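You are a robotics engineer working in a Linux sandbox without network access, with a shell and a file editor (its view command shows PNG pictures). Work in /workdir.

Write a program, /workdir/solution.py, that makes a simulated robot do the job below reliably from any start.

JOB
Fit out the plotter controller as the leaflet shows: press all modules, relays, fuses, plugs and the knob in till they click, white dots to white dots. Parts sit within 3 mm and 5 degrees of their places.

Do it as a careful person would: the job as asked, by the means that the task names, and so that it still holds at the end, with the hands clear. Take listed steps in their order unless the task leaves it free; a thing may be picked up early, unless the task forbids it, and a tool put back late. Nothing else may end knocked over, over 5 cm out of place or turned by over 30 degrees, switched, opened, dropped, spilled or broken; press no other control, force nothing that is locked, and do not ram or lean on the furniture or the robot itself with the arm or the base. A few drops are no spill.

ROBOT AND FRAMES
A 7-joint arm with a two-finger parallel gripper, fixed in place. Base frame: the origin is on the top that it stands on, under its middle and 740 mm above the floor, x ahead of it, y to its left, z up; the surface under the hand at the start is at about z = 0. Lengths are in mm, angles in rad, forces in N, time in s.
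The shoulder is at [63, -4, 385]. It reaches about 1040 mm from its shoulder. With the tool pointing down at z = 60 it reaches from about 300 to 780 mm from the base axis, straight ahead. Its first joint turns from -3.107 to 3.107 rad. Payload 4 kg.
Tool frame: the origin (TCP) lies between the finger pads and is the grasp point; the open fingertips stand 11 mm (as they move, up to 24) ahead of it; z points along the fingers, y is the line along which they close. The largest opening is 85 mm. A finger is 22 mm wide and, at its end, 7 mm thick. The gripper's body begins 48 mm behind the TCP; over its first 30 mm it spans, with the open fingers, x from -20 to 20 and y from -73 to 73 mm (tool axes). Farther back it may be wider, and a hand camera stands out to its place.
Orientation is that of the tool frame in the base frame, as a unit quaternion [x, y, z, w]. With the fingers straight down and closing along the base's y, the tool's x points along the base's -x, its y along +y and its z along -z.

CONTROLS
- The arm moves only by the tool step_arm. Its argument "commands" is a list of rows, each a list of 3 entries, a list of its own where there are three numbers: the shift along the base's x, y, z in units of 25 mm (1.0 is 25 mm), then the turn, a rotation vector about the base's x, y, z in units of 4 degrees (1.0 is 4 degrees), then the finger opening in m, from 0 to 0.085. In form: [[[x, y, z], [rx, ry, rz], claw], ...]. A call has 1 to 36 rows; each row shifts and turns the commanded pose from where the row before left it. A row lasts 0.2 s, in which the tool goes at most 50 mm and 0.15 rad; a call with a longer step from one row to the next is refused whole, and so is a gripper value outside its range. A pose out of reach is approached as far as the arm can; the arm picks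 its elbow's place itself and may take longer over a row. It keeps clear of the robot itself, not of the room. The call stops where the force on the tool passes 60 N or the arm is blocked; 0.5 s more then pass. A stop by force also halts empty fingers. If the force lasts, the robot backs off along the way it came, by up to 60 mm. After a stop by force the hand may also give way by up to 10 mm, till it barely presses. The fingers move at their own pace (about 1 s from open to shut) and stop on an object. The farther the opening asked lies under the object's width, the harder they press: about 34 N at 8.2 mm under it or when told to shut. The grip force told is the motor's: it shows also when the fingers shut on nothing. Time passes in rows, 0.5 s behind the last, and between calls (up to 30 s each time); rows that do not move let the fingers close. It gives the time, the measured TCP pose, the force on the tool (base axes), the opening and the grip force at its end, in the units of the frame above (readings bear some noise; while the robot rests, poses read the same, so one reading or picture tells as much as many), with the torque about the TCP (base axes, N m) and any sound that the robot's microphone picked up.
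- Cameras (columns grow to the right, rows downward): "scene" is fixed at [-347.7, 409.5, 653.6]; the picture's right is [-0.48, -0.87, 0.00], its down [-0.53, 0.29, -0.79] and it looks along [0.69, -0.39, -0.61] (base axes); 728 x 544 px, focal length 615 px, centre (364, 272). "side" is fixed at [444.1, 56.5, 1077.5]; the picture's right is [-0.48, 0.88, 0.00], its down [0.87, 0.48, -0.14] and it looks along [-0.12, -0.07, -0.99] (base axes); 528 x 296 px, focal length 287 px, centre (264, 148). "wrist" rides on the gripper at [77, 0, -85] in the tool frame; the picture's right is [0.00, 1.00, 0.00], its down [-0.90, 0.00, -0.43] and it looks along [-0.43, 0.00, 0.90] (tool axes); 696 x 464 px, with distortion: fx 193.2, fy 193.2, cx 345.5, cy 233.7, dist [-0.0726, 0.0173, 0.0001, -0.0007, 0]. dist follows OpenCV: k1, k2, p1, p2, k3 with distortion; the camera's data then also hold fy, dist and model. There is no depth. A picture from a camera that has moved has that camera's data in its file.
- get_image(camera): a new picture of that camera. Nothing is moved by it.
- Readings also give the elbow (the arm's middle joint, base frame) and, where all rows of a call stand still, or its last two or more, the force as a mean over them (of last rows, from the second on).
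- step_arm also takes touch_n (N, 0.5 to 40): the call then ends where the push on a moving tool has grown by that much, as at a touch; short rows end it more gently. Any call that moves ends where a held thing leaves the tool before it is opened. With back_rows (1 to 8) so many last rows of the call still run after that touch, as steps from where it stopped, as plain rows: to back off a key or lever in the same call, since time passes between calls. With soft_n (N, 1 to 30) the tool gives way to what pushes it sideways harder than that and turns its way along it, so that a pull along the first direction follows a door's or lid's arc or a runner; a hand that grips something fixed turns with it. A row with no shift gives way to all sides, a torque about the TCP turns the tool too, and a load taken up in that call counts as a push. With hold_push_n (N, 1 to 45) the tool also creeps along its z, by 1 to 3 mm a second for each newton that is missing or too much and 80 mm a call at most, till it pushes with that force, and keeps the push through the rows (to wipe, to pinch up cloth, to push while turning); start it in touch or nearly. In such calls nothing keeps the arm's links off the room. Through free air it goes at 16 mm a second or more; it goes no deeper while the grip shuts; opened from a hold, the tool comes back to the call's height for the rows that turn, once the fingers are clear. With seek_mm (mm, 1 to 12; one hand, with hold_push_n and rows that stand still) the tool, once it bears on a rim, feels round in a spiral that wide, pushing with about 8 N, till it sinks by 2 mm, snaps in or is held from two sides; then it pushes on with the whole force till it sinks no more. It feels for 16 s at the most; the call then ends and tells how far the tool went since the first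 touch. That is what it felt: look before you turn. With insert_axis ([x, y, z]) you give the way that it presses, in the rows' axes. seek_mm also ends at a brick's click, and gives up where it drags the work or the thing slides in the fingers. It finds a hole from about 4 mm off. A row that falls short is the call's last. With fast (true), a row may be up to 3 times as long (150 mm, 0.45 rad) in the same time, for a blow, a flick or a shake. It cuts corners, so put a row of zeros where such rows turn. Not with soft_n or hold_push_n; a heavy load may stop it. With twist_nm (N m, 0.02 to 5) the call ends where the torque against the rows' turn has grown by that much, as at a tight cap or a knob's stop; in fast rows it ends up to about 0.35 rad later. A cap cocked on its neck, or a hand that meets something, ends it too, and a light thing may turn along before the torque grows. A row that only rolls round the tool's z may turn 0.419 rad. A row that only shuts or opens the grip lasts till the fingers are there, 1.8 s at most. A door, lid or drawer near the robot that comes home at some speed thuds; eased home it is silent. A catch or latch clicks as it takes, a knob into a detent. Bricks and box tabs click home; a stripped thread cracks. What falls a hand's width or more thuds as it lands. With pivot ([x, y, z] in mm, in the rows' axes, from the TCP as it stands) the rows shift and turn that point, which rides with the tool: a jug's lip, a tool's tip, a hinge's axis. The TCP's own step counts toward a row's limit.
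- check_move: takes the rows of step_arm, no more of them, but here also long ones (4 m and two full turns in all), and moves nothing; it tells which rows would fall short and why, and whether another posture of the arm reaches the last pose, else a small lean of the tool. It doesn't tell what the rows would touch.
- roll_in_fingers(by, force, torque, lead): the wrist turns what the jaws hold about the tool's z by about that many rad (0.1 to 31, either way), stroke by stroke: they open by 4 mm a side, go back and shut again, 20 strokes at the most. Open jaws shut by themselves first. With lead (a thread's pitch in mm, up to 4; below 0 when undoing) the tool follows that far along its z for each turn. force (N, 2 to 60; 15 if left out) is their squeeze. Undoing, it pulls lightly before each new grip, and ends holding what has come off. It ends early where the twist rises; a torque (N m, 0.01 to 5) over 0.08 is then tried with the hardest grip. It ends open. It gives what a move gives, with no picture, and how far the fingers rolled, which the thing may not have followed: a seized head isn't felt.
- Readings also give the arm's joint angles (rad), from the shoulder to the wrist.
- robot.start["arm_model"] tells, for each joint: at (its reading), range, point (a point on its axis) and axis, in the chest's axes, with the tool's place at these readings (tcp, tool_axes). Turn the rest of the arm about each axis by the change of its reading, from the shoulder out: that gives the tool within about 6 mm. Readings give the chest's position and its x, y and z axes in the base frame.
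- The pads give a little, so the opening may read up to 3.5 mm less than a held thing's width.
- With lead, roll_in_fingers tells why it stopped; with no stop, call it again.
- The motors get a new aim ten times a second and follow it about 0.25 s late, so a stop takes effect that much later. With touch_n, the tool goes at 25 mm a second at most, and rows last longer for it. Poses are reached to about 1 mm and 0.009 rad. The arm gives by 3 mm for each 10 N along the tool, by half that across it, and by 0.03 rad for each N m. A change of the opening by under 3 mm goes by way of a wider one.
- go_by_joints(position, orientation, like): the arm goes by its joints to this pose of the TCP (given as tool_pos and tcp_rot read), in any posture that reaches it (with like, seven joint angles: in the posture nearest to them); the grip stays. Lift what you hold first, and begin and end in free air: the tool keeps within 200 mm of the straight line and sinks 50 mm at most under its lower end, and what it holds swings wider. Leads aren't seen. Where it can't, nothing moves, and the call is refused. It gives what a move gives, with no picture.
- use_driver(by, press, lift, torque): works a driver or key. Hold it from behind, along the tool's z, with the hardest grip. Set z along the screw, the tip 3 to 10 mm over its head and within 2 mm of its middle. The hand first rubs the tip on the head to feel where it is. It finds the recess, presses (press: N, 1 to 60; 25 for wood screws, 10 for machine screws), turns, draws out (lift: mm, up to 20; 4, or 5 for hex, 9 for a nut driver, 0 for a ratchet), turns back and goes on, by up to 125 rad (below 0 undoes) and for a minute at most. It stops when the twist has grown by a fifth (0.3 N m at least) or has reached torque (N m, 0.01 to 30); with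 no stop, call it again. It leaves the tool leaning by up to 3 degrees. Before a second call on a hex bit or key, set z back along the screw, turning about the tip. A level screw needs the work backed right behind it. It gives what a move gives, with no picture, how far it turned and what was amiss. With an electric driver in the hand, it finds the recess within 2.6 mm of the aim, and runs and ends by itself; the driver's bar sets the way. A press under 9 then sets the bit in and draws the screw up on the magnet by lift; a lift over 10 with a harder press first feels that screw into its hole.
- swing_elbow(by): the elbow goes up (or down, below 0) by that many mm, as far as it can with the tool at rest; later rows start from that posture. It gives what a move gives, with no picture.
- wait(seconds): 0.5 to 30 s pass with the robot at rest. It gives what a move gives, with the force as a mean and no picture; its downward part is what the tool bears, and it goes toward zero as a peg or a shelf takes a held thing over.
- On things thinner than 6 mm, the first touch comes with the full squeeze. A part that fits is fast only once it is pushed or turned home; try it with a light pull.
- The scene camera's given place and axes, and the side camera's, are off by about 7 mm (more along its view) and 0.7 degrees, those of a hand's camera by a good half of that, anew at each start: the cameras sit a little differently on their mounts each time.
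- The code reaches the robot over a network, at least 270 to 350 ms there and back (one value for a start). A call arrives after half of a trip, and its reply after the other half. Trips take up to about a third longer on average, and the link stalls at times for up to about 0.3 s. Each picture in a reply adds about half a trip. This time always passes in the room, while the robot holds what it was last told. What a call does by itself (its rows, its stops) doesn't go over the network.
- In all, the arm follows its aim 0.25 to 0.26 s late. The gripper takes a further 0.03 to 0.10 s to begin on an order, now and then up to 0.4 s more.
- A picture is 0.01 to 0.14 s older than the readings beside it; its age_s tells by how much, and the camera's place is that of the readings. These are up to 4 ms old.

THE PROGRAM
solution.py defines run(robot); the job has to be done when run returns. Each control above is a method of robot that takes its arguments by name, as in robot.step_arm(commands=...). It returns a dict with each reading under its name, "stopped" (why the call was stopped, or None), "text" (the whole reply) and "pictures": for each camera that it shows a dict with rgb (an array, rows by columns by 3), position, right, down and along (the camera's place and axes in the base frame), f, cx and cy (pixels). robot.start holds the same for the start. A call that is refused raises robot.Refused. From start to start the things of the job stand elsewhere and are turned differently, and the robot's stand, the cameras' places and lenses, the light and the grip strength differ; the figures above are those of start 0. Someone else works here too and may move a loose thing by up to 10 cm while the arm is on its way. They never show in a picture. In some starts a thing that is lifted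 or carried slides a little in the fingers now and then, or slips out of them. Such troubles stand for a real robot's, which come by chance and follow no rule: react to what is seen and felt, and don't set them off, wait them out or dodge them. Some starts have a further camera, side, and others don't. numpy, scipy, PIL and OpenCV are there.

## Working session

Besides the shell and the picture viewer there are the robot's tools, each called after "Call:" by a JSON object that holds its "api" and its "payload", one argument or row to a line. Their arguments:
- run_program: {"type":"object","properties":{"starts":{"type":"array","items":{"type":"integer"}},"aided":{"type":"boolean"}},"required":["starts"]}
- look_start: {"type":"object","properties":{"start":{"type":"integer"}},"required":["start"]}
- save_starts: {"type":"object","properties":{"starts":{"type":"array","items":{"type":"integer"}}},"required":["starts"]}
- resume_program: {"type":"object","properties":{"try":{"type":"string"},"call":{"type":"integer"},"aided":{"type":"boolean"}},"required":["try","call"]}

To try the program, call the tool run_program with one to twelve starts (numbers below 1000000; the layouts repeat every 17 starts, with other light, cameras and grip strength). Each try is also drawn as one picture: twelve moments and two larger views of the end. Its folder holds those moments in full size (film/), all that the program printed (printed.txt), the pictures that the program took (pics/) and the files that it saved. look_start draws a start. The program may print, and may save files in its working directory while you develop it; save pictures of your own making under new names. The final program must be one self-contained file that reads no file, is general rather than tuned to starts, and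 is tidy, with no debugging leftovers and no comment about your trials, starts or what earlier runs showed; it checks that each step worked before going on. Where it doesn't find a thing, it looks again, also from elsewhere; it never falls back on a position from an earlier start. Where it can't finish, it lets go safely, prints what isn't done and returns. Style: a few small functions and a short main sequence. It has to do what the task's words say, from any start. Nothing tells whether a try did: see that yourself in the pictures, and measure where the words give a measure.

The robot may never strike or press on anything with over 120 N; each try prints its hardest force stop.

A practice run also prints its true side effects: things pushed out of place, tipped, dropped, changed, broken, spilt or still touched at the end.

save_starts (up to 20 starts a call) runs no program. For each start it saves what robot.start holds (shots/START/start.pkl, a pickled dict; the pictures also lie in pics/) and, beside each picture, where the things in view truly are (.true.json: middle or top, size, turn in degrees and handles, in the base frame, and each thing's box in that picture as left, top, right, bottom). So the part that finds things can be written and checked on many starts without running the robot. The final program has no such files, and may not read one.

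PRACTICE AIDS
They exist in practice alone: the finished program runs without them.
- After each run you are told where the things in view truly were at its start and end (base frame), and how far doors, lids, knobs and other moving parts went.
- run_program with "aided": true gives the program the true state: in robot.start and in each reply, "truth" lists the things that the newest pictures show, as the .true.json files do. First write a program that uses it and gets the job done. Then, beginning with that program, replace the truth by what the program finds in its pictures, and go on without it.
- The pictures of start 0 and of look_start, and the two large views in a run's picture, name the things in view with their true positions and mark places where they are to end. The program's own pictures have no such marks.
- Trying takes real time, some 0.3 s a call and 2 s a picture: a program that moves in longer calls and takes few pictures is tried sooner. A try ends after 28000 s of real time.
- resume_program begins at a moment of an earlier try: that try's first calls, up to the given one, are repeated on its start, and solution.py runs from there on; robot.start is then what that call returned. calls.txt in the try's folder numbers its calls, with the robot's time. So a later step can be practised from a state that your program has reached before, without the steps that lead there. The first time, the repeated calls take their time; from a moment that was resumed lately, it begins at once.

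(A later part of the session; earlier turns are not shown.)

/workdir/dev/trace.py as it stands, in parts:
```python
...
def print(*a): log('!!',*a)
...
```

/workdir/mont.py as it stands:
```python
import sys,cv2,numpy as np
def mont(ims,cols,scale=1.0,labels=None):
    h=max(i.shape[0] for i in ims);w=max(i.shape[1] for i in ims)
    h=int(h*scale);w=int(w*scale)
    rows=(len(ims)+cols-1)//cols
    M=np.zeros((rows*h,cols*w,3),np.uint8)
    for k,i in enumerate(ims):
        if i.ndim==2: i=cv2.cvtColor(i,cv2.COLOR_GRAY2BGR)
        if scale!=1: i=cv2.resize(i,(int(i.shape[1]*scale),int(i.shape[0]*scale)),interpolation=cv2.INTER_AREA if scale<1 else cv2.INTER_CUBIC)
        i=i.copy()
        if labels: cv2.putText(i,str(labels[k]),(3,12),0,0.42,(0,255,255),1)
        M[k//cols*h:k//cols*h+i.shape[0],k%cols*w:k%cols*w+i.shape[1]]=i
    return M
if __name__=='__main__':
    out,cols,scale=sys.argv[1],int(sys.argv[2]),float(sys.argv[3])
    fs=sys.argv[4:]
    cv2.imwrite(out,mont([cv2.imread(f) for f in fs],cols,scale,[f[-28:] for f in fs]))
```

View /workdir/tmp/a.png

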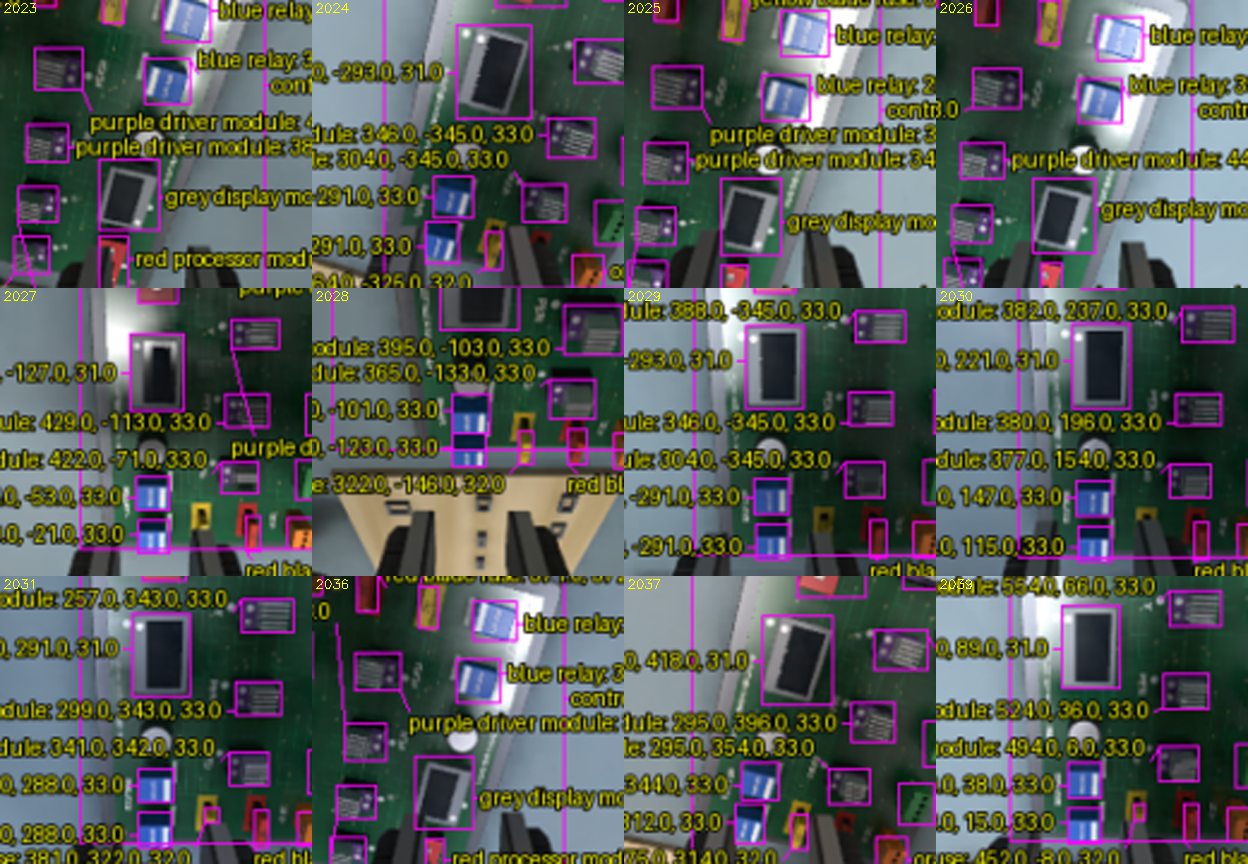

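Call:
{"api": "run_program", "payload": {
  "starts": [2032,2033,2034,2035,2038,51004,51008,51013,51011,51012,51009,51015]
}}

```text
start 2032: the program ran to its end; ended at 7044 s after 2514 calls; force stops 0; side effects: none; picture: runs/026_start2032/film.png
truly, at the start (base frame, mm): controller main board middle [285.0, 400.0, 21.0], turned -90.0 degrees; purple driver module middle [142.0, 601.0, 20.0], turned -57.0 degrees; purple driver module middle [224.0, 711.0, 20.0], turned -31.0 degrees; purple driver module middle [399.0, 636.0, 8.0], turned -154.0 degrees; purple driver module middle [167.0, 651.0, 20.0], turned -159.0 degrees; green motor plug middle [146.0, 486.0, 11.0], turned 110.0 degrees; green motor plug middle [395.0, 478.0, 11.0], turned 3.0 degrees; green motor plug middle [107.0, 259.0, 11.0], turned 89.0 degrees; green motor plug middle [446.0, 5.0, 11.0], turned -125.0 degrees; orange power plug middle [339.0, 205.0, 20.0], turned -151.0 degrees; red blade fuse middle [358.0, 153.0, 12.0], turned -27.0 degrees; yellow blade fuse middle [184.0, 285.0, 3.0], turned -56.0 degrees; blue relay middle [90.0, 453.0, 11.0], turned 120.0 degrees; blue relay middle [291.0, 192.0, 20.0], turned -107.0 degrees; red processor module middle [84.0, 697.0, 9.0], turned 9.0 degrees; grey display module middle [440.0, 722.0, 8.0], turned -101.0 degrees
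truly, at the end (base frame, mm): controller main board middle [285.0, 400.0, 21.0], turned -90.0 degrees; purple driver module middle [295.0, 354.0, 33.0], turned -90.0 degrees; purple driver module middle [295.0, 396.0, 33.0], turned -90.0 degrees; purple driver module middle [295.0, 438.0, 33.0], turned -90.0 degrees; purple driver module middle [295.0, 480.0, 33.0], turned -90.0 degrees; green motor plug middle [339.0, 480.0, 34.0], turned -90.0 degrees; green motor plug middle [339.0, 438.0, 34.0], turned -90.0 degrees; green motor plug middle [339.0, 396.0, 34.0], turned -90.0 degrees; green motor plug middle [339.0, 354.0, 34.0], turned -90.0 degrees; orange power plug middle [339.0, 314.0, 34.0], turned -90.0 degrees; red blade fuse middle [307.0, 314.0, 32.0], turned -90.0 degrees; yellow blade fuse middle [275.0, 314.0, 32.0], turned -90.0 degrees; blue relay middle [241.0, 312.0, 33.0], turned -90.0 degrees; blue relay middle [241.0, 344.0, 33.0], turned -90.0 degrees; red processor module middle [243.0, 477.0, 31.0], turned -90.0 degrees; grey display module middle [243.0, 418.0, 31.0], turned -90.0 degrees
the driver slipped out of the fingers
the driver is no longer where it was
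the driver slipped out of the fingers
16 parts clicked home.

start 2033: the program ran to its end; ended at 1400 s after 605 calls; force stops 0; side effects: none; picture: runs/026_start2033/film.png
truly, at the start (base frame, mm): controller main board middle [357.0, 81.0, 21.0], turned 135.0 degrees; purple driver module middle [165.0, 123.0, 20.0], turned -144.0 degrees; purple driver module middle [53.0, 269.0, 20.0], turned -162.0 degrees; purple driver module middle [269.0, 421.0, 11.0], turned 55.0 degrees; purple driver module middle [432.0, 167.0, 11.0], turned -36.0 degrees; green motor plug middle [309.0, -72.0, 11.0], turned 140.0 degrees; green motor plug middle [557.0, -98.0, 20.0], turned -128.0 degrees; green motor plug middle [515.0, 116.0, 11.0], turned -72.0 degrees; green motor plug middle [485.0, -236.0, 20.0], turned 45.0 degrees; orange power plug middle [689.0, 40.0, 11.0], turned 12.0 degrees; red blade fuse middle [563.0, -2.0, 12.0], turned -90.0 degrees; yellow blade fuse middle [638.0, -179.0, 12.0], turned -137.0 degrees; blue relay middle [333.0, -102.0, 11.0], turned 97.0 degrees; blue relay middle [817.0, -90.0, 11.0], turned -98.0 degrees; red processor module middle [121.0, 253.0, 18.0], turned -76.0 degrees; grey display module middle [285.0, 465.0, 8.0], turned -37.0 degrees
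truly, at the end (base frame, mm): controller main board middle [357.0, 81.0, 21.0], turned 135.0 degrees; purple driver module middle [318.0, 107.0, 33.0], turned 135.0 degrees; purple driver module middle [377.0, 47.0, 33.0], turned 135.0 degrees; purple driver module middle [347.0, 77.0, 33.0], turned 135.0 degrees; purple driver module middle [406.0, 17.0, 33.0], turned 135.0 degrees; green motor plug middle [375.0, -13.0, 34.0], turned 134.0 degrees; green motor plug middle [286.0, 76.0, 34.0], turned 135.0 degrees; green motor plug middle [346.0, 16.0, 34.0], turned 135.0 degrees; green motor plug middle [316.0, 46.0, 34.0], turned 135.0 degrees; orange power plug middle [258.0, 105.0, 34.0], turned 135.0 degrees; red blade fuse middle [281.0, 127.0, 32.0], turned -45.0 degrees; yellow blade fuse middle [304.0, 150.0, 32.0], turned -45.0 degrees; blue relay middle [327.0, 175.0, 33.0], turned 135.0 degrees; blue relay middle [349.0, 152.0, 33.0], turned 135.0 degrees; red processor module middle [441.0, 56.0, 31.0], turned 135.0 degrees; grey display module middle [400.0, 98.0, 31.0], turned 135.0 degrees
the motor plug is no longer where it was
16 parts clicked home.

start 2034: the program ran to its end; ended at 2058 s after 832 calls; force stops 0; side effects: none; picture: runs/026_start2034/film.png
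truly, at the start (base frame, mm): controller main board middle [330.0, 211.0, 21.0], turned 6.0 degrees; purple driver module middle [403.0, 517.0, 20.0], turned 77.0 degrees; purple driver module middle [298.0, 462.0, 20.0], turned 130.0 degrees; purple driver module middle [476.0, 354.0, 11.0], turned 159.0 degrees; purple driver module middle [237.0, 494.0, 20.0], turned -108.0 degrees; green motor plug middle [354.0, -204.0, 6.0], turned -94.0 degrees; green motor plug middle [246.0, -171.0, 20.0], turned -111.0 degrees; green motor plug middle [171.0, -4.0, 11.0], turned 83.0 degrees; green motor plug middle [271.0, -107.0, 20.0], turned -164.0 degrees; orange power plug middle [331.0, -88.0, 20.0], turned 165.0 degrees; red blade fuse middle [412.0, -195.0, 3.0], turned 168.0 degrees; yellow blade fuse middle [207.0, -237.0, 3.0], turned -177.0 degrees; blue relay middle [137.0, 261.0, 11.0], turned 3.0 degrees; blue relay middle [283.0, -192.0, 10.0], turned -9.0 degrees; red processor module middle [20.0, 442.0, 9.0], turned 119.0 degrees; grey display module middle [334.0, 402.0, 17.0], turned 151.0 degrees
truly, at the end (base frame, mm): controller main board middle [330.0, 211.0, 21.0], turned 6.0 degrees; purple driver module middle [374.0, 225.0, 33.0], turned 6.0 degrees; purple driver module middle [333.0, 221.0, 33.0], turned 6.0 degrees; purple driver module middle [249.0, 213.0, 33.0], turned 6.0 degrees; purple driver module middle [291.0, 217.0, 33.0], turned 6.0 degrees; green motor plug middle [245.0, 257.0, 34.0], turned 6.0 degrees; green motor plug middle [370.0, 269.0, 34.0], turned 5.0 degrees; green motor plug middle [328.0, 265.0, 34.0], turned 6.0 degrees; green motor plug middle [287.0, 261.0, 34.0], turned 6.0 degrees; orange power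 plug middle [410.0, 273.0, 34.0], turned 6.0 degrees; red blade fuse middle [413.0, 241.0, 32.0], turned -174.0 degrees; yellow blade fuse middle [417.0, 209.0, 32.0], turned 6.0 degrees; blue relay middle [390.0, 173.0, 33.0], turned 5.0 degrees; blue relay middle [422.0, 176.0, 33.0], turned 6.0 degrees; red processor module middle [258.0, 162.0, 31.0], turned 6.0 degrees; grey display module middle [316.0, 167.0, 31.0], turned 6.0 degrees
the motor plug slipped out of the fingers
the driver slipped out of the fingers
16 parts clicked home.

start 2035: the program ran to its end; ended at 1726 s after 680 calls; force stops 0; side effects: none; picture: runs/026_start2035/film.png
truly, at the start (base frame, mm): controller main board middle [458.0, -228.0, 21.0], turned -101.0 degrees; purple driver module middle [852.0, -233.0, 8.0], turned -98.0 degrees; purple driver module middle [769.0, -292.0, 20.0], turned 83.0 degrees; purple driver module middle [609.0, -368.0, 20.0], turned 174.0 degrees; purple driver module middle [568.0, -393.0, 11.0], turned -88.0 degrees; green motor plug middle [327.0, -291.0, 11.0], turned 15.0 degrees; green motor plug middle [62.0, -259.0, 11.0], turned -57.0 degrees; green motor plug middle [101.0, -217.0, 20.0], turned -106.0 degrees; green motor plug middle [197.0, -410.0, 11.0], turned 3.0 degrees; orange power plug middle [383.0, -396.0, 11.0], turned -103.0 degrees; red blade fuse middle [321.0, -236.0, 3.0], turned 175.0 degrees; yellow blade fuse middle [176.0, -480.0, 3.0], turned 128.0 degrees; blue relay middle [273.0, -410.0, 10.0], turned 163.0 degrees; blue relay middle [247.0, -389.0, 11.0], turned -87.0 degrees; red processor module middle [734.0, -480.0, 9.0], turned -174.0 degrees; grey display module middle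 [718.0, -171.0, 17.0], turned 124.0 degrees
truly, at the end (base frame, mm): controller main board middle [458.0, -229.0, 21.0], turned -101.0 degrees; purple driver module middle [468.0, -234.0, 33.0], turned -100.0 degrees; purple driver module middle [475.0, -193.0, 33.0], turned -101.0 degrees; purple driver module middle [483.0, -152.0, 33.0], turned -100.0 degrees; purple driver module middle [460.0, -276.0, 33.0], turned -101.0 degrees; green motor plug middle [518.0, -201.0, 34.0], turned -101.0 degrees; green motor plug middle [511.0, -242.0, 34.0], turned -101.0 degrees; green motor plug middle [526.0, -160.0, 34.0], turned -100.0 degrees; green motor plug middle [503.0, -284.0, 34.0], turned -100.0 degrees; orange power plug middle [496.0, -323.0, 34.0], turned -101.0 degrees; red blade fuse middle [464.0, -317.0, 32.0], turned -101.0 degrees; yellow blade fuse middle [433.0, -312.0, 33.0], turned 79.0 degrees; blue relay middle [399.0, -307.0, 33.0], turned -100.0 degrees; blue relay middle [405.0, -276.0, 33.0], turned -100.0 degrees; red processor module middle [431.0, -146.0, 31.0], turned -101.0 degrees; grey display module middle [420.0, -203.0, 31.0], turned -100.0 degrees
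16 parts clicked home.

start 2038: the program ran to its end; ended at 1486 s after 632 calls; force stops 0; side effects: none; picture: runs/026_start2038/film.png
truly, at the start (base frame, mm): controller main board middle [370.0, -71.0, 21.0], turned -136.0 degrees; purple driver module middle [256.0, 37.0, 11.0], turned -9.0 degrees; purple driver module middle [472.0, 196.0, 20.0], turned 14.0 degrees; purple driver module middle [576.0, 182.0, 20.0], turned -72.0 degrees; purple driver module middle [614.0, -23.0, 11.0], turned -17.0 degrees; green motor plug middle [152.0, -190.0, 20.0], turned -155.0 degrees; green motor plug middle [55.0, -328.0, 6.0], turned 72.0 degrees; green motor plug middle [262.0, -205.0, 20.0], turned -163.0 degrees; green motor plug middle [79.0, -382.0, 6.0], turned -45.0 degrees; orange power plug middle [180.0, -495.0, 11.0], turned -48.0 degrees; red blade fuse middle [124.0, -157.0, 12.0], turned 2.0 degrees; yellow blade fuse middle [197.0, -236.0, 12.0], turned -21.0 degrees; blue relay middle [108.0, -244.0, 20.0], turned 86.0 degrees; blue relay middle [304.0, -390.0, 11.0], turned -59.0 degrees; red processor module middle [678.0, 113.0, 18.0], turned -83.0 degrees; grey display module middle [433.0, 141.0, 17.0], turned -50.0 degrees
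truly, at the end (base frame, mm): controller main board middle [370.0, -71.0, 21.0], turned -136.0 degrees; purple driver module middle [435.0, -22.0, 33.0], turned -136.0 degrees; purple driver module middle [345.0, -110.0, 33.0], turned -136.0 degrees; purple driver module middle [405.0, -51.0, 33.0], turned -135.0 degrees; purple driver module middle [375.0, -81.0, 33.0], turned -136.0 degrees; green motor plug middle [376.0, -141.0, 34.0], turned -136.0 degrees; green motor plug middle [405.0, -112.0, 34.0], turned -136.0 degrees; green motor plug middle [436.0, -82.0, 34.0], turned -136.0 degrees; green motor plug middle [465.0, -53.0, 34.0], turned -135.0 degrees; orange power plug middle [347.0, -170.0, 34.0], turned -136.0 degrees; red blade fuse middle [324.0, -147.0, 32.0], turned -136.0 degrees; yellow blade fuse middle [302.0, -124.0, 32.0], turned 44.0 degrees; blue relay middle [277.0, -101.0, 33.0], turned -136.0 degrees; blue relay middle [299.0, -79.0, 33.0], turned -135.0 degrees; red processor module middle [396.0, 13.0, 31.0], turned -136.0 degrees; grey display module middle [354.0, -28.0, 31.0], turned -136.0 degrees
16 parts clicked home.

start 51004: the program ran to its end; ended at 1765 s after 697 calls; force stops 0; side effects: none; picture: runs/026_start51004/film.png
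truly, at the start (base frame, mm): controller main board middle [439.0, -115.0, 21.0], turned 99.0 degrees; purple driver module middle [829.0, -445.0, 11.0], turned -151.0 degrees; purple driver module middle [672.0, -96.0, 11.0], turned -126.0 degrees; purple driver module middle [381.0, -322.0, 11.0], turned -91.0 degrees; purple driver module middle [700.0, -204.0, 20.0], turned 97.0 degrees; green motor plug middle [246.0, -244.0, 20.0], turned 69.0 degrees; green motor plug middle [50.0, -272.0, 6.0], turned 118.0 degrees; green motor plug middle [81.0, -408.0, 6.0], turned 17.0 degrees; green motor plug middle [35.0, -207.0, 6.0], turned -93.0 degrees; orange power plug middle [581.0, -255.0, 11.0], turned 56.0 degrees; red blade fuse middle [129.0, -397.0, 3.0], turned 93.0 degrees; yellow blade fuse middle [345.0, -373.0, 3.0], turned 117.0 degrees; blue relay middle [440.0, -371.0, 11.0], turned 13.0 degrees; blue relay middle [207.0, -485.0, 11.0], turned 137.0 degrees; red processor module middle [649.0, -165.0, 18.0], turned 75.0 degrees; grey display module middle [795.0, -183.0, 17.0], turned 24.0 degrees
truly, at the end (base frame, mm): controller main board middle [439.0, -115.0, 21.0], turned 99.0 degrees; purple driver module middle [441.0, -196.0, 33.0], turned 99.0 degrees; purple driver module middle [435.0, -154.0, 33.0], turned 99.0 degrees; purple driver module middle [422.0, -71.0, 33.0], turned 99.0 degrees; purple driver module middle [429.0, -113.0, 33.0], turned 99.0 degrees; green motor plug middle [379.0, -78.0, 34.0], turned 99.0 degrees; green motor plug middle [385.0, -119.0, 34.0], turned 99.0 degrees; green motor plug middle [391.0, -161.0, 34.0], turned 99.0 degrees; green motor plug middle [398.0, -202.0, 34.0], turned 99.0 degrees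; orange power plug middle [373.0, -38.0, 34.0], turned 98.0 degrees; red blade fuse middle [404.0, -33.0, 32.0], turned 99.0 degrees; yellow blade fuse middle [436.0, -29.0, 32.0], turned -81.0 degrees; blue relay middle [474.0, -53.0, 33.0], turned 99.0 degrees; blue relay middle [469.0, -21.0, 33.0], turned 99.0 degrees; red processor module middle [492.0, -185.0, 31.0], turned 99.0 degrees; grey display module middle [483.0, -127.0, 31.0], turned 99.0 degrees
the board was not found
16 parts clicked home.

start 51008: the program ran to its end; ended at 1599 s after 629 calls; force stops 0; side effects: none; picture: runs/026_start51008/film.png
truly, at the start (base frame, mm): controller main board middle [295.0, 333.0, 21.0], turned -1.0 degrees; purple driver module middle [39.0, 319.0, 20.0], turned 166.0 degrees; purple driver module middle [13.0, 476.0, 8.0], turned 5.0 degrees; purple driver module middle [53.0, 419.0, 20.0], turned 12.0 degrees; purple driver module middle [-90.0, 273.0, 11.0], turned -162.0 degrees; green motor plug middle [456.0, 233.0, 20.0], turned -35.0 degrees; green motor plug middle [641.0, 316.0, 20.0], turned 171.0 degrees; green motor plug middle [667.0, 468.0, 11.0], turned -64.0 degrees; green motor plug middle [739.0, 284.0, 11.0], turned 110.0 degrees; orange power plug middle [573.0, 240.0, 20.0], turned -80.0 degrees; red blade fuse middle [614.0, 213.0, 12.0], turned -164.0 degrees; yellow blade fuse middle [414.0, 129.0, 3.0], turned 146.0 degrees; blue relay middle [519.0, 319.0, 20.0], turned -47.0 degrees; blue relay middle [444.0, 185.0, 11.0], turned 67.0 degrees; red processor module middle [201.0, 444.0, 9.0], turned 3.0 degrees; grey display module middle [308.0, 185.0, 8.0], turned -116.0 degrees
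truly, at the end (base frame, mm): controller main board middle [295.0, 333.0, 21.0], turned -1.0 degrees; purple driver module middle [299.0, 343.0, 33.0], turned -1.0 degrees; purple driver module middle [341.0, 342.0, 33.0], turned -1.0 degrees; purple driver module middle [215.0, 343.0, 33.0], turned 0.0 degrees; purple driver module middle [257.0, 343.0, 33.0], turned -1.0 degrees; green motor plug middle [300.0, 387.0, 34.0], turned 0.0 degrees; green motor plug middle [216.0, 387.0, 34.0], turned -1.0 degrees; green motor plug middle [258.0, 387.0, 34.0], turned 0.0 degrees; green motor plug middle [342.0, 386.0, 34.0], turned 0.0 degrees; orange power plug middle [382.0, 386.0, 34.0], turned -1.0 degrees; red blade fuse middle [382.0, 354.0, 32.0], turned -1.0 degrees; yellow blade fuse middle [381.0, 322.0, 32.0], turned -1.0 degrees; blue relay middle [351.0, 288.0, 33.0], turned 0.0 degrees; blue relay middle [383.0, 288.0, 33.0], turned -1.0 degrees; red processor module middle [218.0, 291.0, 31.0], turned -1.0 degrees; grey display module middle [277.0, 291.0, 31.0], turned -1.0 degrees
the driver slipped out of the fingers
16 parts clicked home.

start 51013: the program ran to its end; ended at 1689 s after 658 calls; force stops 0; side effects: none; picture: runs/026_start51013/film.png
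truly, at the start (base frame, mm): controller main board middle [348.0, 457.0, 21.0], turned -89.0 degrees; purple driver module middle [91.0, 600.0, 11.0], turned -137.0 degrees; purple driver module middle [546.0, 758.0, 11.0], turned 133.0 degrees; purple driver module middle [170.0, 780.0, 11.0], turned -83.0 degrees; purple driver module middle [349.0, 625.0, 20.0], turned -152.0 degrees; green motor plug middle [360.0, 44.0, 11.0], turned 117.0 degrees; green motor plug middle [511.0, 141.0, 11.0], turned 15.0 degrees; green motor plug middle [218.0, 316.0, 11.0], turned -27.0 degrees; green motor plug middle [219.0, 192.0, 20.0], turned 75.0 degrees; orange power plug middle [540.0, 220.0, 11.0], turned 150.0 degrees; red blade fuse middle [338.0, 281.0, 12.0], turned 18.0 degrees; yellow blade fuse middle [249.0, 246.0, 13.0], turned 76.0 degrees; blue relay middle [230.0, 536.0, 11.0], turned -20.0 degrees; blue relay middle [169.0, 524.0, 11.0], turned 90.0 degrees; red processor module middle [229.0, 623.0, 18.0], turned 62.0 degrees; grey display module middle [296.0, 637.0, 17.0], turned 26.0 degrees
truly, at the end (base frame, mm): controller main board middle [348.0, 458.0, 21.0], turned -89.0 degrees; purple driver module middle [358.0, 496.0, 33.0], turned -89.0 degrees; purple driver module middle [359.0, 412.0, 33.0], turned -89.0 degrees; purple driver module middle [358.0, 538.0, 33.0], turned -89.0 degrees; purple driver module middle [359.0, 454.0, 33.0], turned -90.0 degrees; green motor plug middle [402.0, 538.0, 34.0], turned -90.0 degrees; green motor plug middle [403.0, 412.0, 34.0], turned -90.0 degrees; green motor plug middle [402.0, 454.0, 34.0], turned -90.0 degrees; green motor plug middle [402.0, 496.0, 34.0], turned -90.0 degrees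; orange power plug middle [403.0, 372.0, 34.0], turned -89.0 degrees; red blade fuse middle [371.0, 372.0, 32.0], turned 91.0 degrees; yellow blade fuse middle [339.0, 372.0, 32.0], turned -89.0 degrees; blue relay middle [305.0, 369.0, 33.0], turned -89.0 degrees; blue relay middle [305.0, 401.0, 33.0], turned -89.0 degrees; red processor module middle [306.0, 534.0, 31.0], turned -89.0 degrees; grey display module middle [306.0, 475.0, 31.0], turned -90.0 degrees
16 parts clicked home.

start 51011: the program ran to its end; ended at 2661 s after 1189 calls; force stops 0; side effects: none; picture: runs/026_start51011/film.png
truly, at the start (base frame, mm): controller main board middle [330.0, 211.0, 21.0], turned 6.0 degrees; purple driver module middle [403.0, 517.0, 20.0], turned 77.0 degrees; purple driver module middle [298.0, 462.0, 20.0], turned 130.0 degrees; purple driver module middle [476.0, 354.0, 11.0], turned 159.0 degrees; purple driver module middle [237.0, 494.0, 20.0], turned -108.0 degrees; green motor plug middle [354.0, -204.0, 6.0], turned -94.0 degrees; green motor plug middle [246.0, -171.0, 20.0], turned -111.0 degrees; green motor plug middle [171.0, -4.0, 11.0], turned 83.0 degrees; green motor plug middle [271.0, -107.0, 20.0], turned -164.0 degrees; orange power plug middle [331.0, -88.0, 20.0], turned 165.0 degrees; red blade fuse middle [412.0, -195.0, 3.0], turned 168.0 degrees; blue relay middle [137.0, 261.0, 11.0], turned 3.0 degrees; blue relay middle [283.0, -192.0, 10.0], turned -9.0 degrees; red processor module middle [20.0, 442.0, 9.0], turned 119.0 degrees; grey display module middle [334.0, 402.0, 17.0], turned 151.0 degrees; black menu knob middle [464.0, 464.0, 8.0], turned -139.0 degrees
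truly, at the end (base frame, mm): controller main board middle [330.0, 211.0, 21.0], turned 6.0 degrees; purple driver module middle [333.0, 221.0, 33.0], turned 6.0 degrees; purple driver module middle [374.0, 225.0, 33.0], turned 6.0 degrees; purple driver module middle [249.0, 213.0, 33.0], turned 6.0 degrees; purple driver module middle [291.0, 217.0, 33.0], turned 6.0 degrees; green motor plug middle [244.0, 257.0, 34.0], turned 5.0 degrees; green motor plug middle [370.0, 269.0, 34.0], turned 6.0 degrees; green motor plug middle [328.0, 265.0, 34.0], turned 6.0 degrees; green motor plug middle [287.0, 261.0, 34.0], turned 6.0 degrees; orange power plug middle [410.0, 273.0, 34.0], turned 6.0 degrees; red blade fuse middle [413.0, 241.0, 32.0], turned -174.0 degrees; yellow blade fuse middle [416.0, 209.0, 32.0], turned 6.0 degrees; blue relay middle [390.0, 173.0, 33.0], turned 6.0 degrees; blue relay middle [422.0, 176.0, 33.0], turned 6.0 degrees; red processor module middle [258.0, 162.0, 31.0], turned 6.0 degrees; grey display module middle [316.0, 167.0, 31.0], turned 5.0 degrees
the red fuse slipped out of the fingers
16 parts clicked home.

start 51012: the program ran to its end; ended at 1782 s after 713 calls; force stops 0; side effects: none; picture: runs/026_start51012/film.png
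truly, at the start (base frame, mm): controller main board middle [458.0, -228.0, 21.0], turned -101.0 degrees; purple driver module middle [852.0, -233.0, 8.0], turned -98.0 degrees; purple driver module middle [769.0, -292.0, 20.0], turned 83.0 degrees; purple driver module middle [609.0, -368.0, 20.0], turned 174.0 degrees; purple driver module middle [568.0, -393.0, 11.0], turned -88.0 degrees; green motor plug middle [327.0, -291.0, 11.0], turned 15.0 degrees; green motor plug middle [62.0, -259.0, 11.0], turned -57.0 degrees; green motor plug middle [101.0, -217.0, 20.0], turned -106.0 degrees; green motor plug middle [197.0, -410.0, 11.0], turned 3.0 degrees; orange power plug middle [383.0, -396.0, 11.0], turned -103.0 degrees; red blade fuse middle [321.0, -236.0, 3.0], turned 175.0 degrees; yellow blade fuse middle [176.0, -480.0, 3.0], turned 128.0 degrees; blue relay middle [273.0, -410.0, 10.0], turned 163.0 degrees; blue relay middle [247.0, -389.0, 11.0], turned -87.0 degrees; red processor module middle [734.0, -480.0, 9.0], turned -174.0 degrees; grey display module middle [718.0, -171.0, 17.0], turned 124.0 degrees
truly, at the end (base frame, mm): controller main board middle [458.0, -228.0, 21.0], turned -101.0 degrees; purple driver module middle [468.0, -234.0, 33.0], turned -100.0 degrees; purple driver module middle [475.0, -193.0, 33.0], turned -101.0 degrees; purple driver module middle [483.0, -152.0, 33.0], turned -101.0 degrees; purple driver module middle [460.0, -276.0, 33.0], turned -101.0 degrees; green motor plug middle [518.0, -201.0, 34.0], turned -101.0 degrees; green motor plug middle [511.0, -243.0, 34.0], turned -100.0 degrees; green motor plug middle [526.0, -160.0, 34.0], turned -101.0 degrees; green motor plug middle [503.0,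 -284.0, 34.0], turned -101.0 degrees; orange power plug middle [496.0, -323.0, 34.0], turned -100.0 degrees; yellow blade fuse middle [433.0, -311.0, 32.0], turned -101.0 degrees; blue relay middle [399.0, -307.0, 33.0], turned -100.0 degrees; blue relay middle [405.0, -276.0, 33.0], turned -101.0 degrees; red processor module middle [431.0, -146.0, 31.0], turned -101.0 degrees; grey display module middle [420.0, -203.0, 31.0], turned -101.0 degrees; black menu knob middle [411.0, -245.0, 40.0], turned -57.0 degrees
16 parts clicked home.

start 51009: the program ran to its end; ended at 1770 s after 711 calls; force stops 0; side effects: none; picture: runs/026_start51009/film.png
truly, at the start (base frame, mm): controller main board middle [285.0, 400.0, 21.0], turned -90.0 degrees; purple driver module middle [142.0, 601.0, 20.0], turned -57.0 degrees; purple driver module middle [224.0, 711.0, 20.0], turned -31.0 degrees; purple driver module middle [399.0, 636.0, 8.0], turned -154.0 degrees; purple driver module middle [167.0, 651.0, 20.0], turned -159.0 degrees; green motor plug middle [146.0, 486.0, 11.0], turned 110.0 degrees; green motor plug middle [395.0, 478.0, 11.0], turned 3.0 degrees; green motor plug middle [107.0, 259.0, 11.0], turned 89.0 degrees; green motor plug middle [446.0, 5.0, 11.0], turned -125.0 degrees; orange power plug middle [339.0, 205.0, 20.0], turned -151.0 degrees; red blade fuse middle [358.0, 153.0, 12.0], turned -27.0 degrees; yellow blade fuse middle [184.0, 285.0, 3.0], turned -56.0 degrees; blue relay middle [90.0, 453.0, 11.0], turned 120.0 degrees; blue relay middle [291.0, 192.0, 20.0], turned -107.0 degrees; red processor module middle [84.0, 697.0, 9.0], turned 9.0 degrees; grey display module middle [440.0, 722.0, 8.0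], turned -101.0 degrees
truly, at the end (base frame, mm): controller main board middle [285.0, 400.0, 21.0], turned -90.0 degrees; purple driver module middle [295.0, 480.0, 33.0], turned -90.0 degrees; purple driver module middle [295.0, 396.0, 33.0], turned -90.0 degrees; purple driver module middle [295.0, 354.0, 33.0], turned -90.0 degrees; purple driver module middle [295.0, 438.0, 33.0], turned -90.0 degrees; green motor plug middle [339.0, 396.0, 34.0], turned -90.0 degrees; green motor plug middle [339.0, 438.0, 34.0], turned -91.0 degrees; green motor plug middle [339.0, 480.0, 34.0], turned -90.0 degrees; green motor plug middle [339.0, 354.0, 34.0], turned -90.0 degrees; orange power plug middle [339.0, 314.0, 34.0], turned -90.0 degrees; red blade fuse middle [307.0, 315.0, 33.0], turned -90.0 degrees; yellow blade fuse middle [275.0, 314.0, 32.0], turned -90.0 degrees; blue relay middle [241.0, 312.0, 33.0], turned -90.0 degrees; blue relay middle [241.0, 344.0, 33.0], turned -90.0 degrees; red processor module middle [243.0, 477.0, 31.0], turned -90.0 degrees; grey display module middle [243.0, 418.0, 31.0], turned -90.0 degrees
the fingertip missed the red fuse
the processor did not click
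16 parts clicked home.

start 51015: the program ran to its end; ended at 1875 s after 790 calls; force stops 0; side effects: none; picture: runs/026_start51015/film.png
truly, at the start (base frame, mm): controller main board middle [370.0, -71.0, 21.0], turned -136.0 degrees; purple driver module middle [256.0, 37.0, 11.0], turned -9.0 degrees; purple driver module middle [472.0, 196.0, 20.0], turned 14.0 degrees; purple driver module middle [576.0, 182.0, 20.0], turned -72.0 degrees; purple driver module middle [614.0, -23.0, 11.0], turned -17.0 degrees; green motor plug middle [152.0, -190.0, 20.0], turned -155.0 degrees; green motor plug middle [55.0, -328.0, 6.0], turned 72.0 degrees; green motor plug middle [262.0, -205.0, 20.0], turned -163.0 degrees; green motor plug middle [79.0, -382.0, 6.0], turned -45.0 degrees; orange power plug middle [180.0, -495.0, 11.0], turned -48.0 degrees; red blade fuse middle [124.0, -157.0, 12.0], turned 2.0 degrees; yellow blade fuse middle [197.0, -236.0, 12.0], turned -21.0 degrees; blue relay middle [108.0, -244.0, 20.0], turned 86.0 degrees; blue relay middle [304.0, -390.0, 11.0], turned -59.0 degrees; red processor module middle [678.0, 113.0, 18.0], turned -83.0 degrees; grey display module middle [433.0, 141.0, 17.0], turned -50.0 degrees
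truly, at the end (base frame, mm): controller main board middle [370.0, -71.0, 21.0], turned -136.0 degrees; purple driver module middle [404.0, -51.0, 33.0], turned -136.0 degrees; purple driver module middle [374.0, -81.0, 33.0], turned -136.0 degrees; purple driver module middle [434.0, -22.0, 33.0], turned -136.0 degrees; purple driver module middle [344.0, -110.0, 33.0], turned -136.0 degrees; green motor plug middle [375.0, -141.0, 34.0], turned -136.0 degrees; green motor plug middle [405.0, -112.0, 34.0], turned -135.0 degrees; green motor plug middle [435.0, -82.0, 34.0], turned -136.0 degrees; green motor plug middle [465.0, -53.0, 34.0], turned -136.0 degrees; orange power plug middle [347.0, -169.0, 34.0], turned -135.0 degrees; red blade fuse middle [324.0, -147.0, 32.0], turned -136.0 degrees; blue relay middle [277.0, -101.0, 33.0], turned -136.0 degrees; blue relay middle [300.0, -78.0, 33.0], turned -136.0 degrees; red processor module middle [396.0, 13.0, 31.0], turned -136.0 degrees; grey display module middle [354.0, -28.0, 31.0], turned -135.0 degrees; black menu knob middle [322.0, -57.0, 40.0], turned -162.0 degrees
the driver slipped out of the fingers
the driver slipped out of the fingers
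16 parts clicked home.
```

```bash
cd /workdir; cp solution.py tmp/final_026.py
python3 - <<'E'
import cv2,glob,sys,json,re
sys.path.insert(0,'/workdir')
from mont import mont
def pics(s): return sorted(glob.glob(f'runs/026_start{s}/pics/*_wrist.png'),key=lambda p:int(p.split('/')[-1].split('_')[0]))
ims=[cv2.imread(pics(s)[-1])[0:330,150:550] for s in (51012,51015)]+[cv2.imread(f'runs/026_start{s}/film.png')[600:930,760:1160] for s in (51012,51015)]
cv2.imwrite('tmp/a.png',mont(ims,2,1.2,['51012 last pic','51015 last pic','51012 end','51015 end']))
print(len(pics(2032)))
E
```

```text
664
```

View /workdir/tmp/a.png

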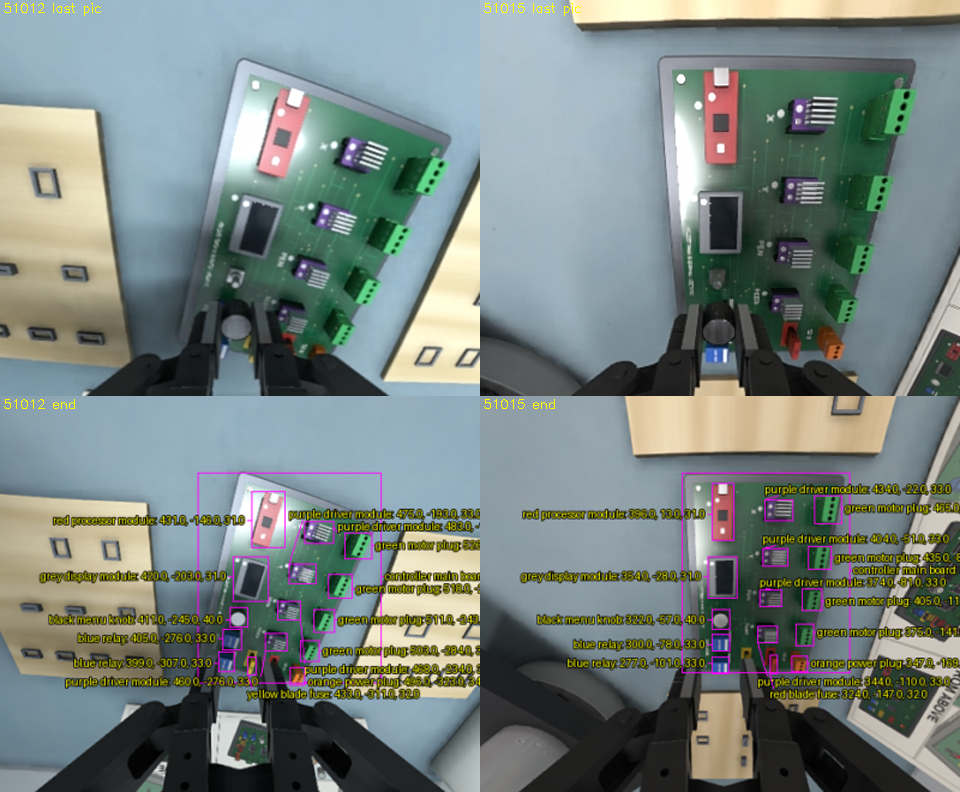

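View /workdir/runs/026_start2032/film.png

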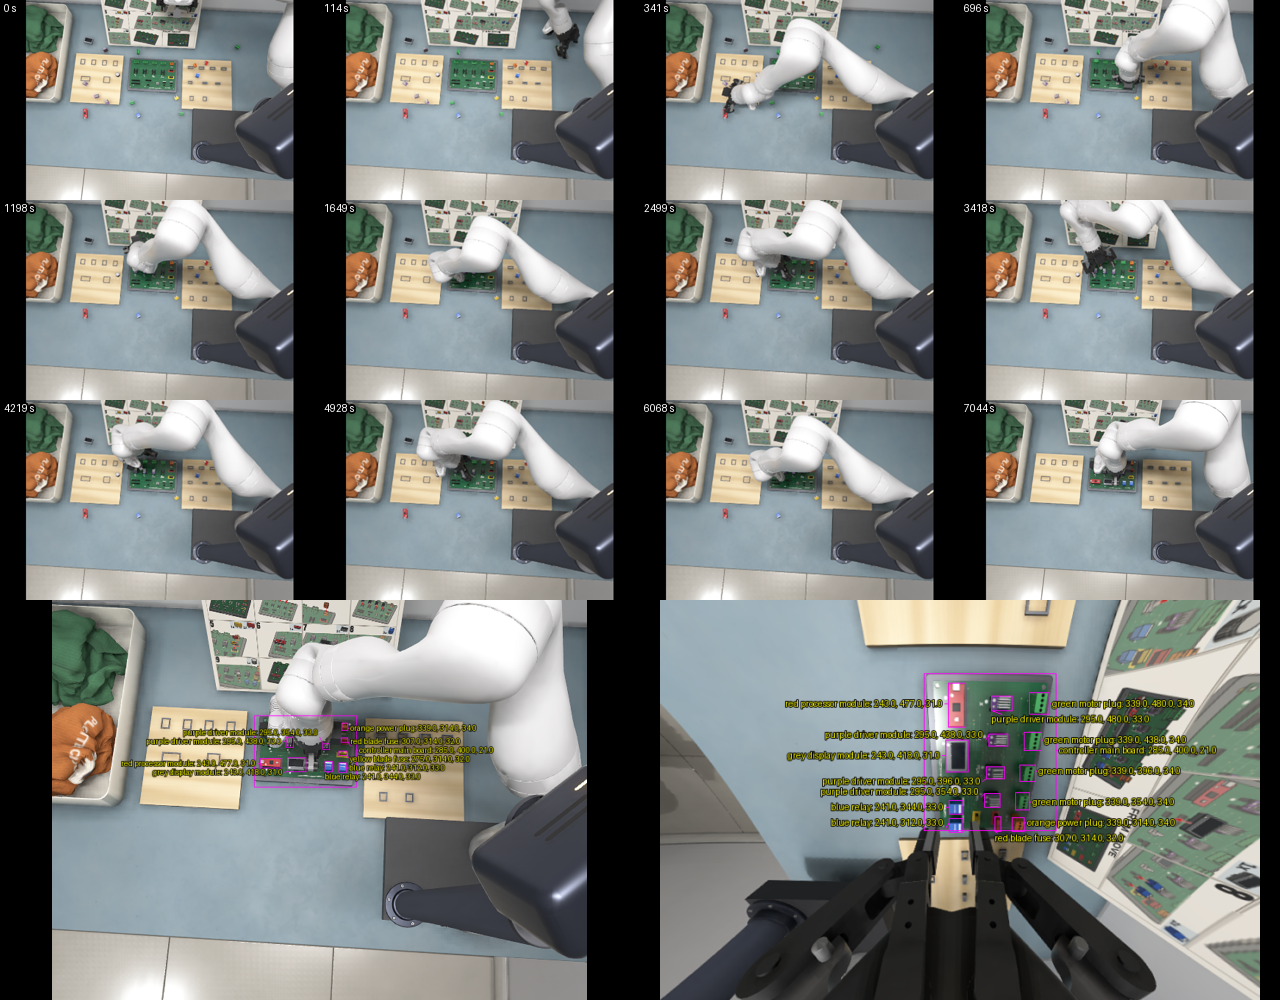

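```bash
cd /workdir && cmp solution.py tmp/final_026.py && wc solution.py && ls runs | tail -30 && cat runs/026_start2032/printed.txt && cat runs/026_start51004/printed.txt
```

```text
 1651 10791 89340 solution.py
024_start2017
024_start2018
024_start2019
024_start2020
024_start2021
024_start2022
025_start2023
025_start2024
025_start2025
025_start2026
025_start2027
025_start2028
025_start2029
025_start2030
025_start2031
025_start2036
025_start2037
025_start2039
026_start2032
026_start2033
026_start2034
026_start2035
026_start2038
026_start51004
026_start51008
026_start51009
026_start51011
026_start51012
026_start51013
026_start51015
the driver slipped out of the fingers
the driver is no longer where it was
the driver slipped out of the fingers
16 parts clicked home.
the board was not found
16 parts clicked home.
```

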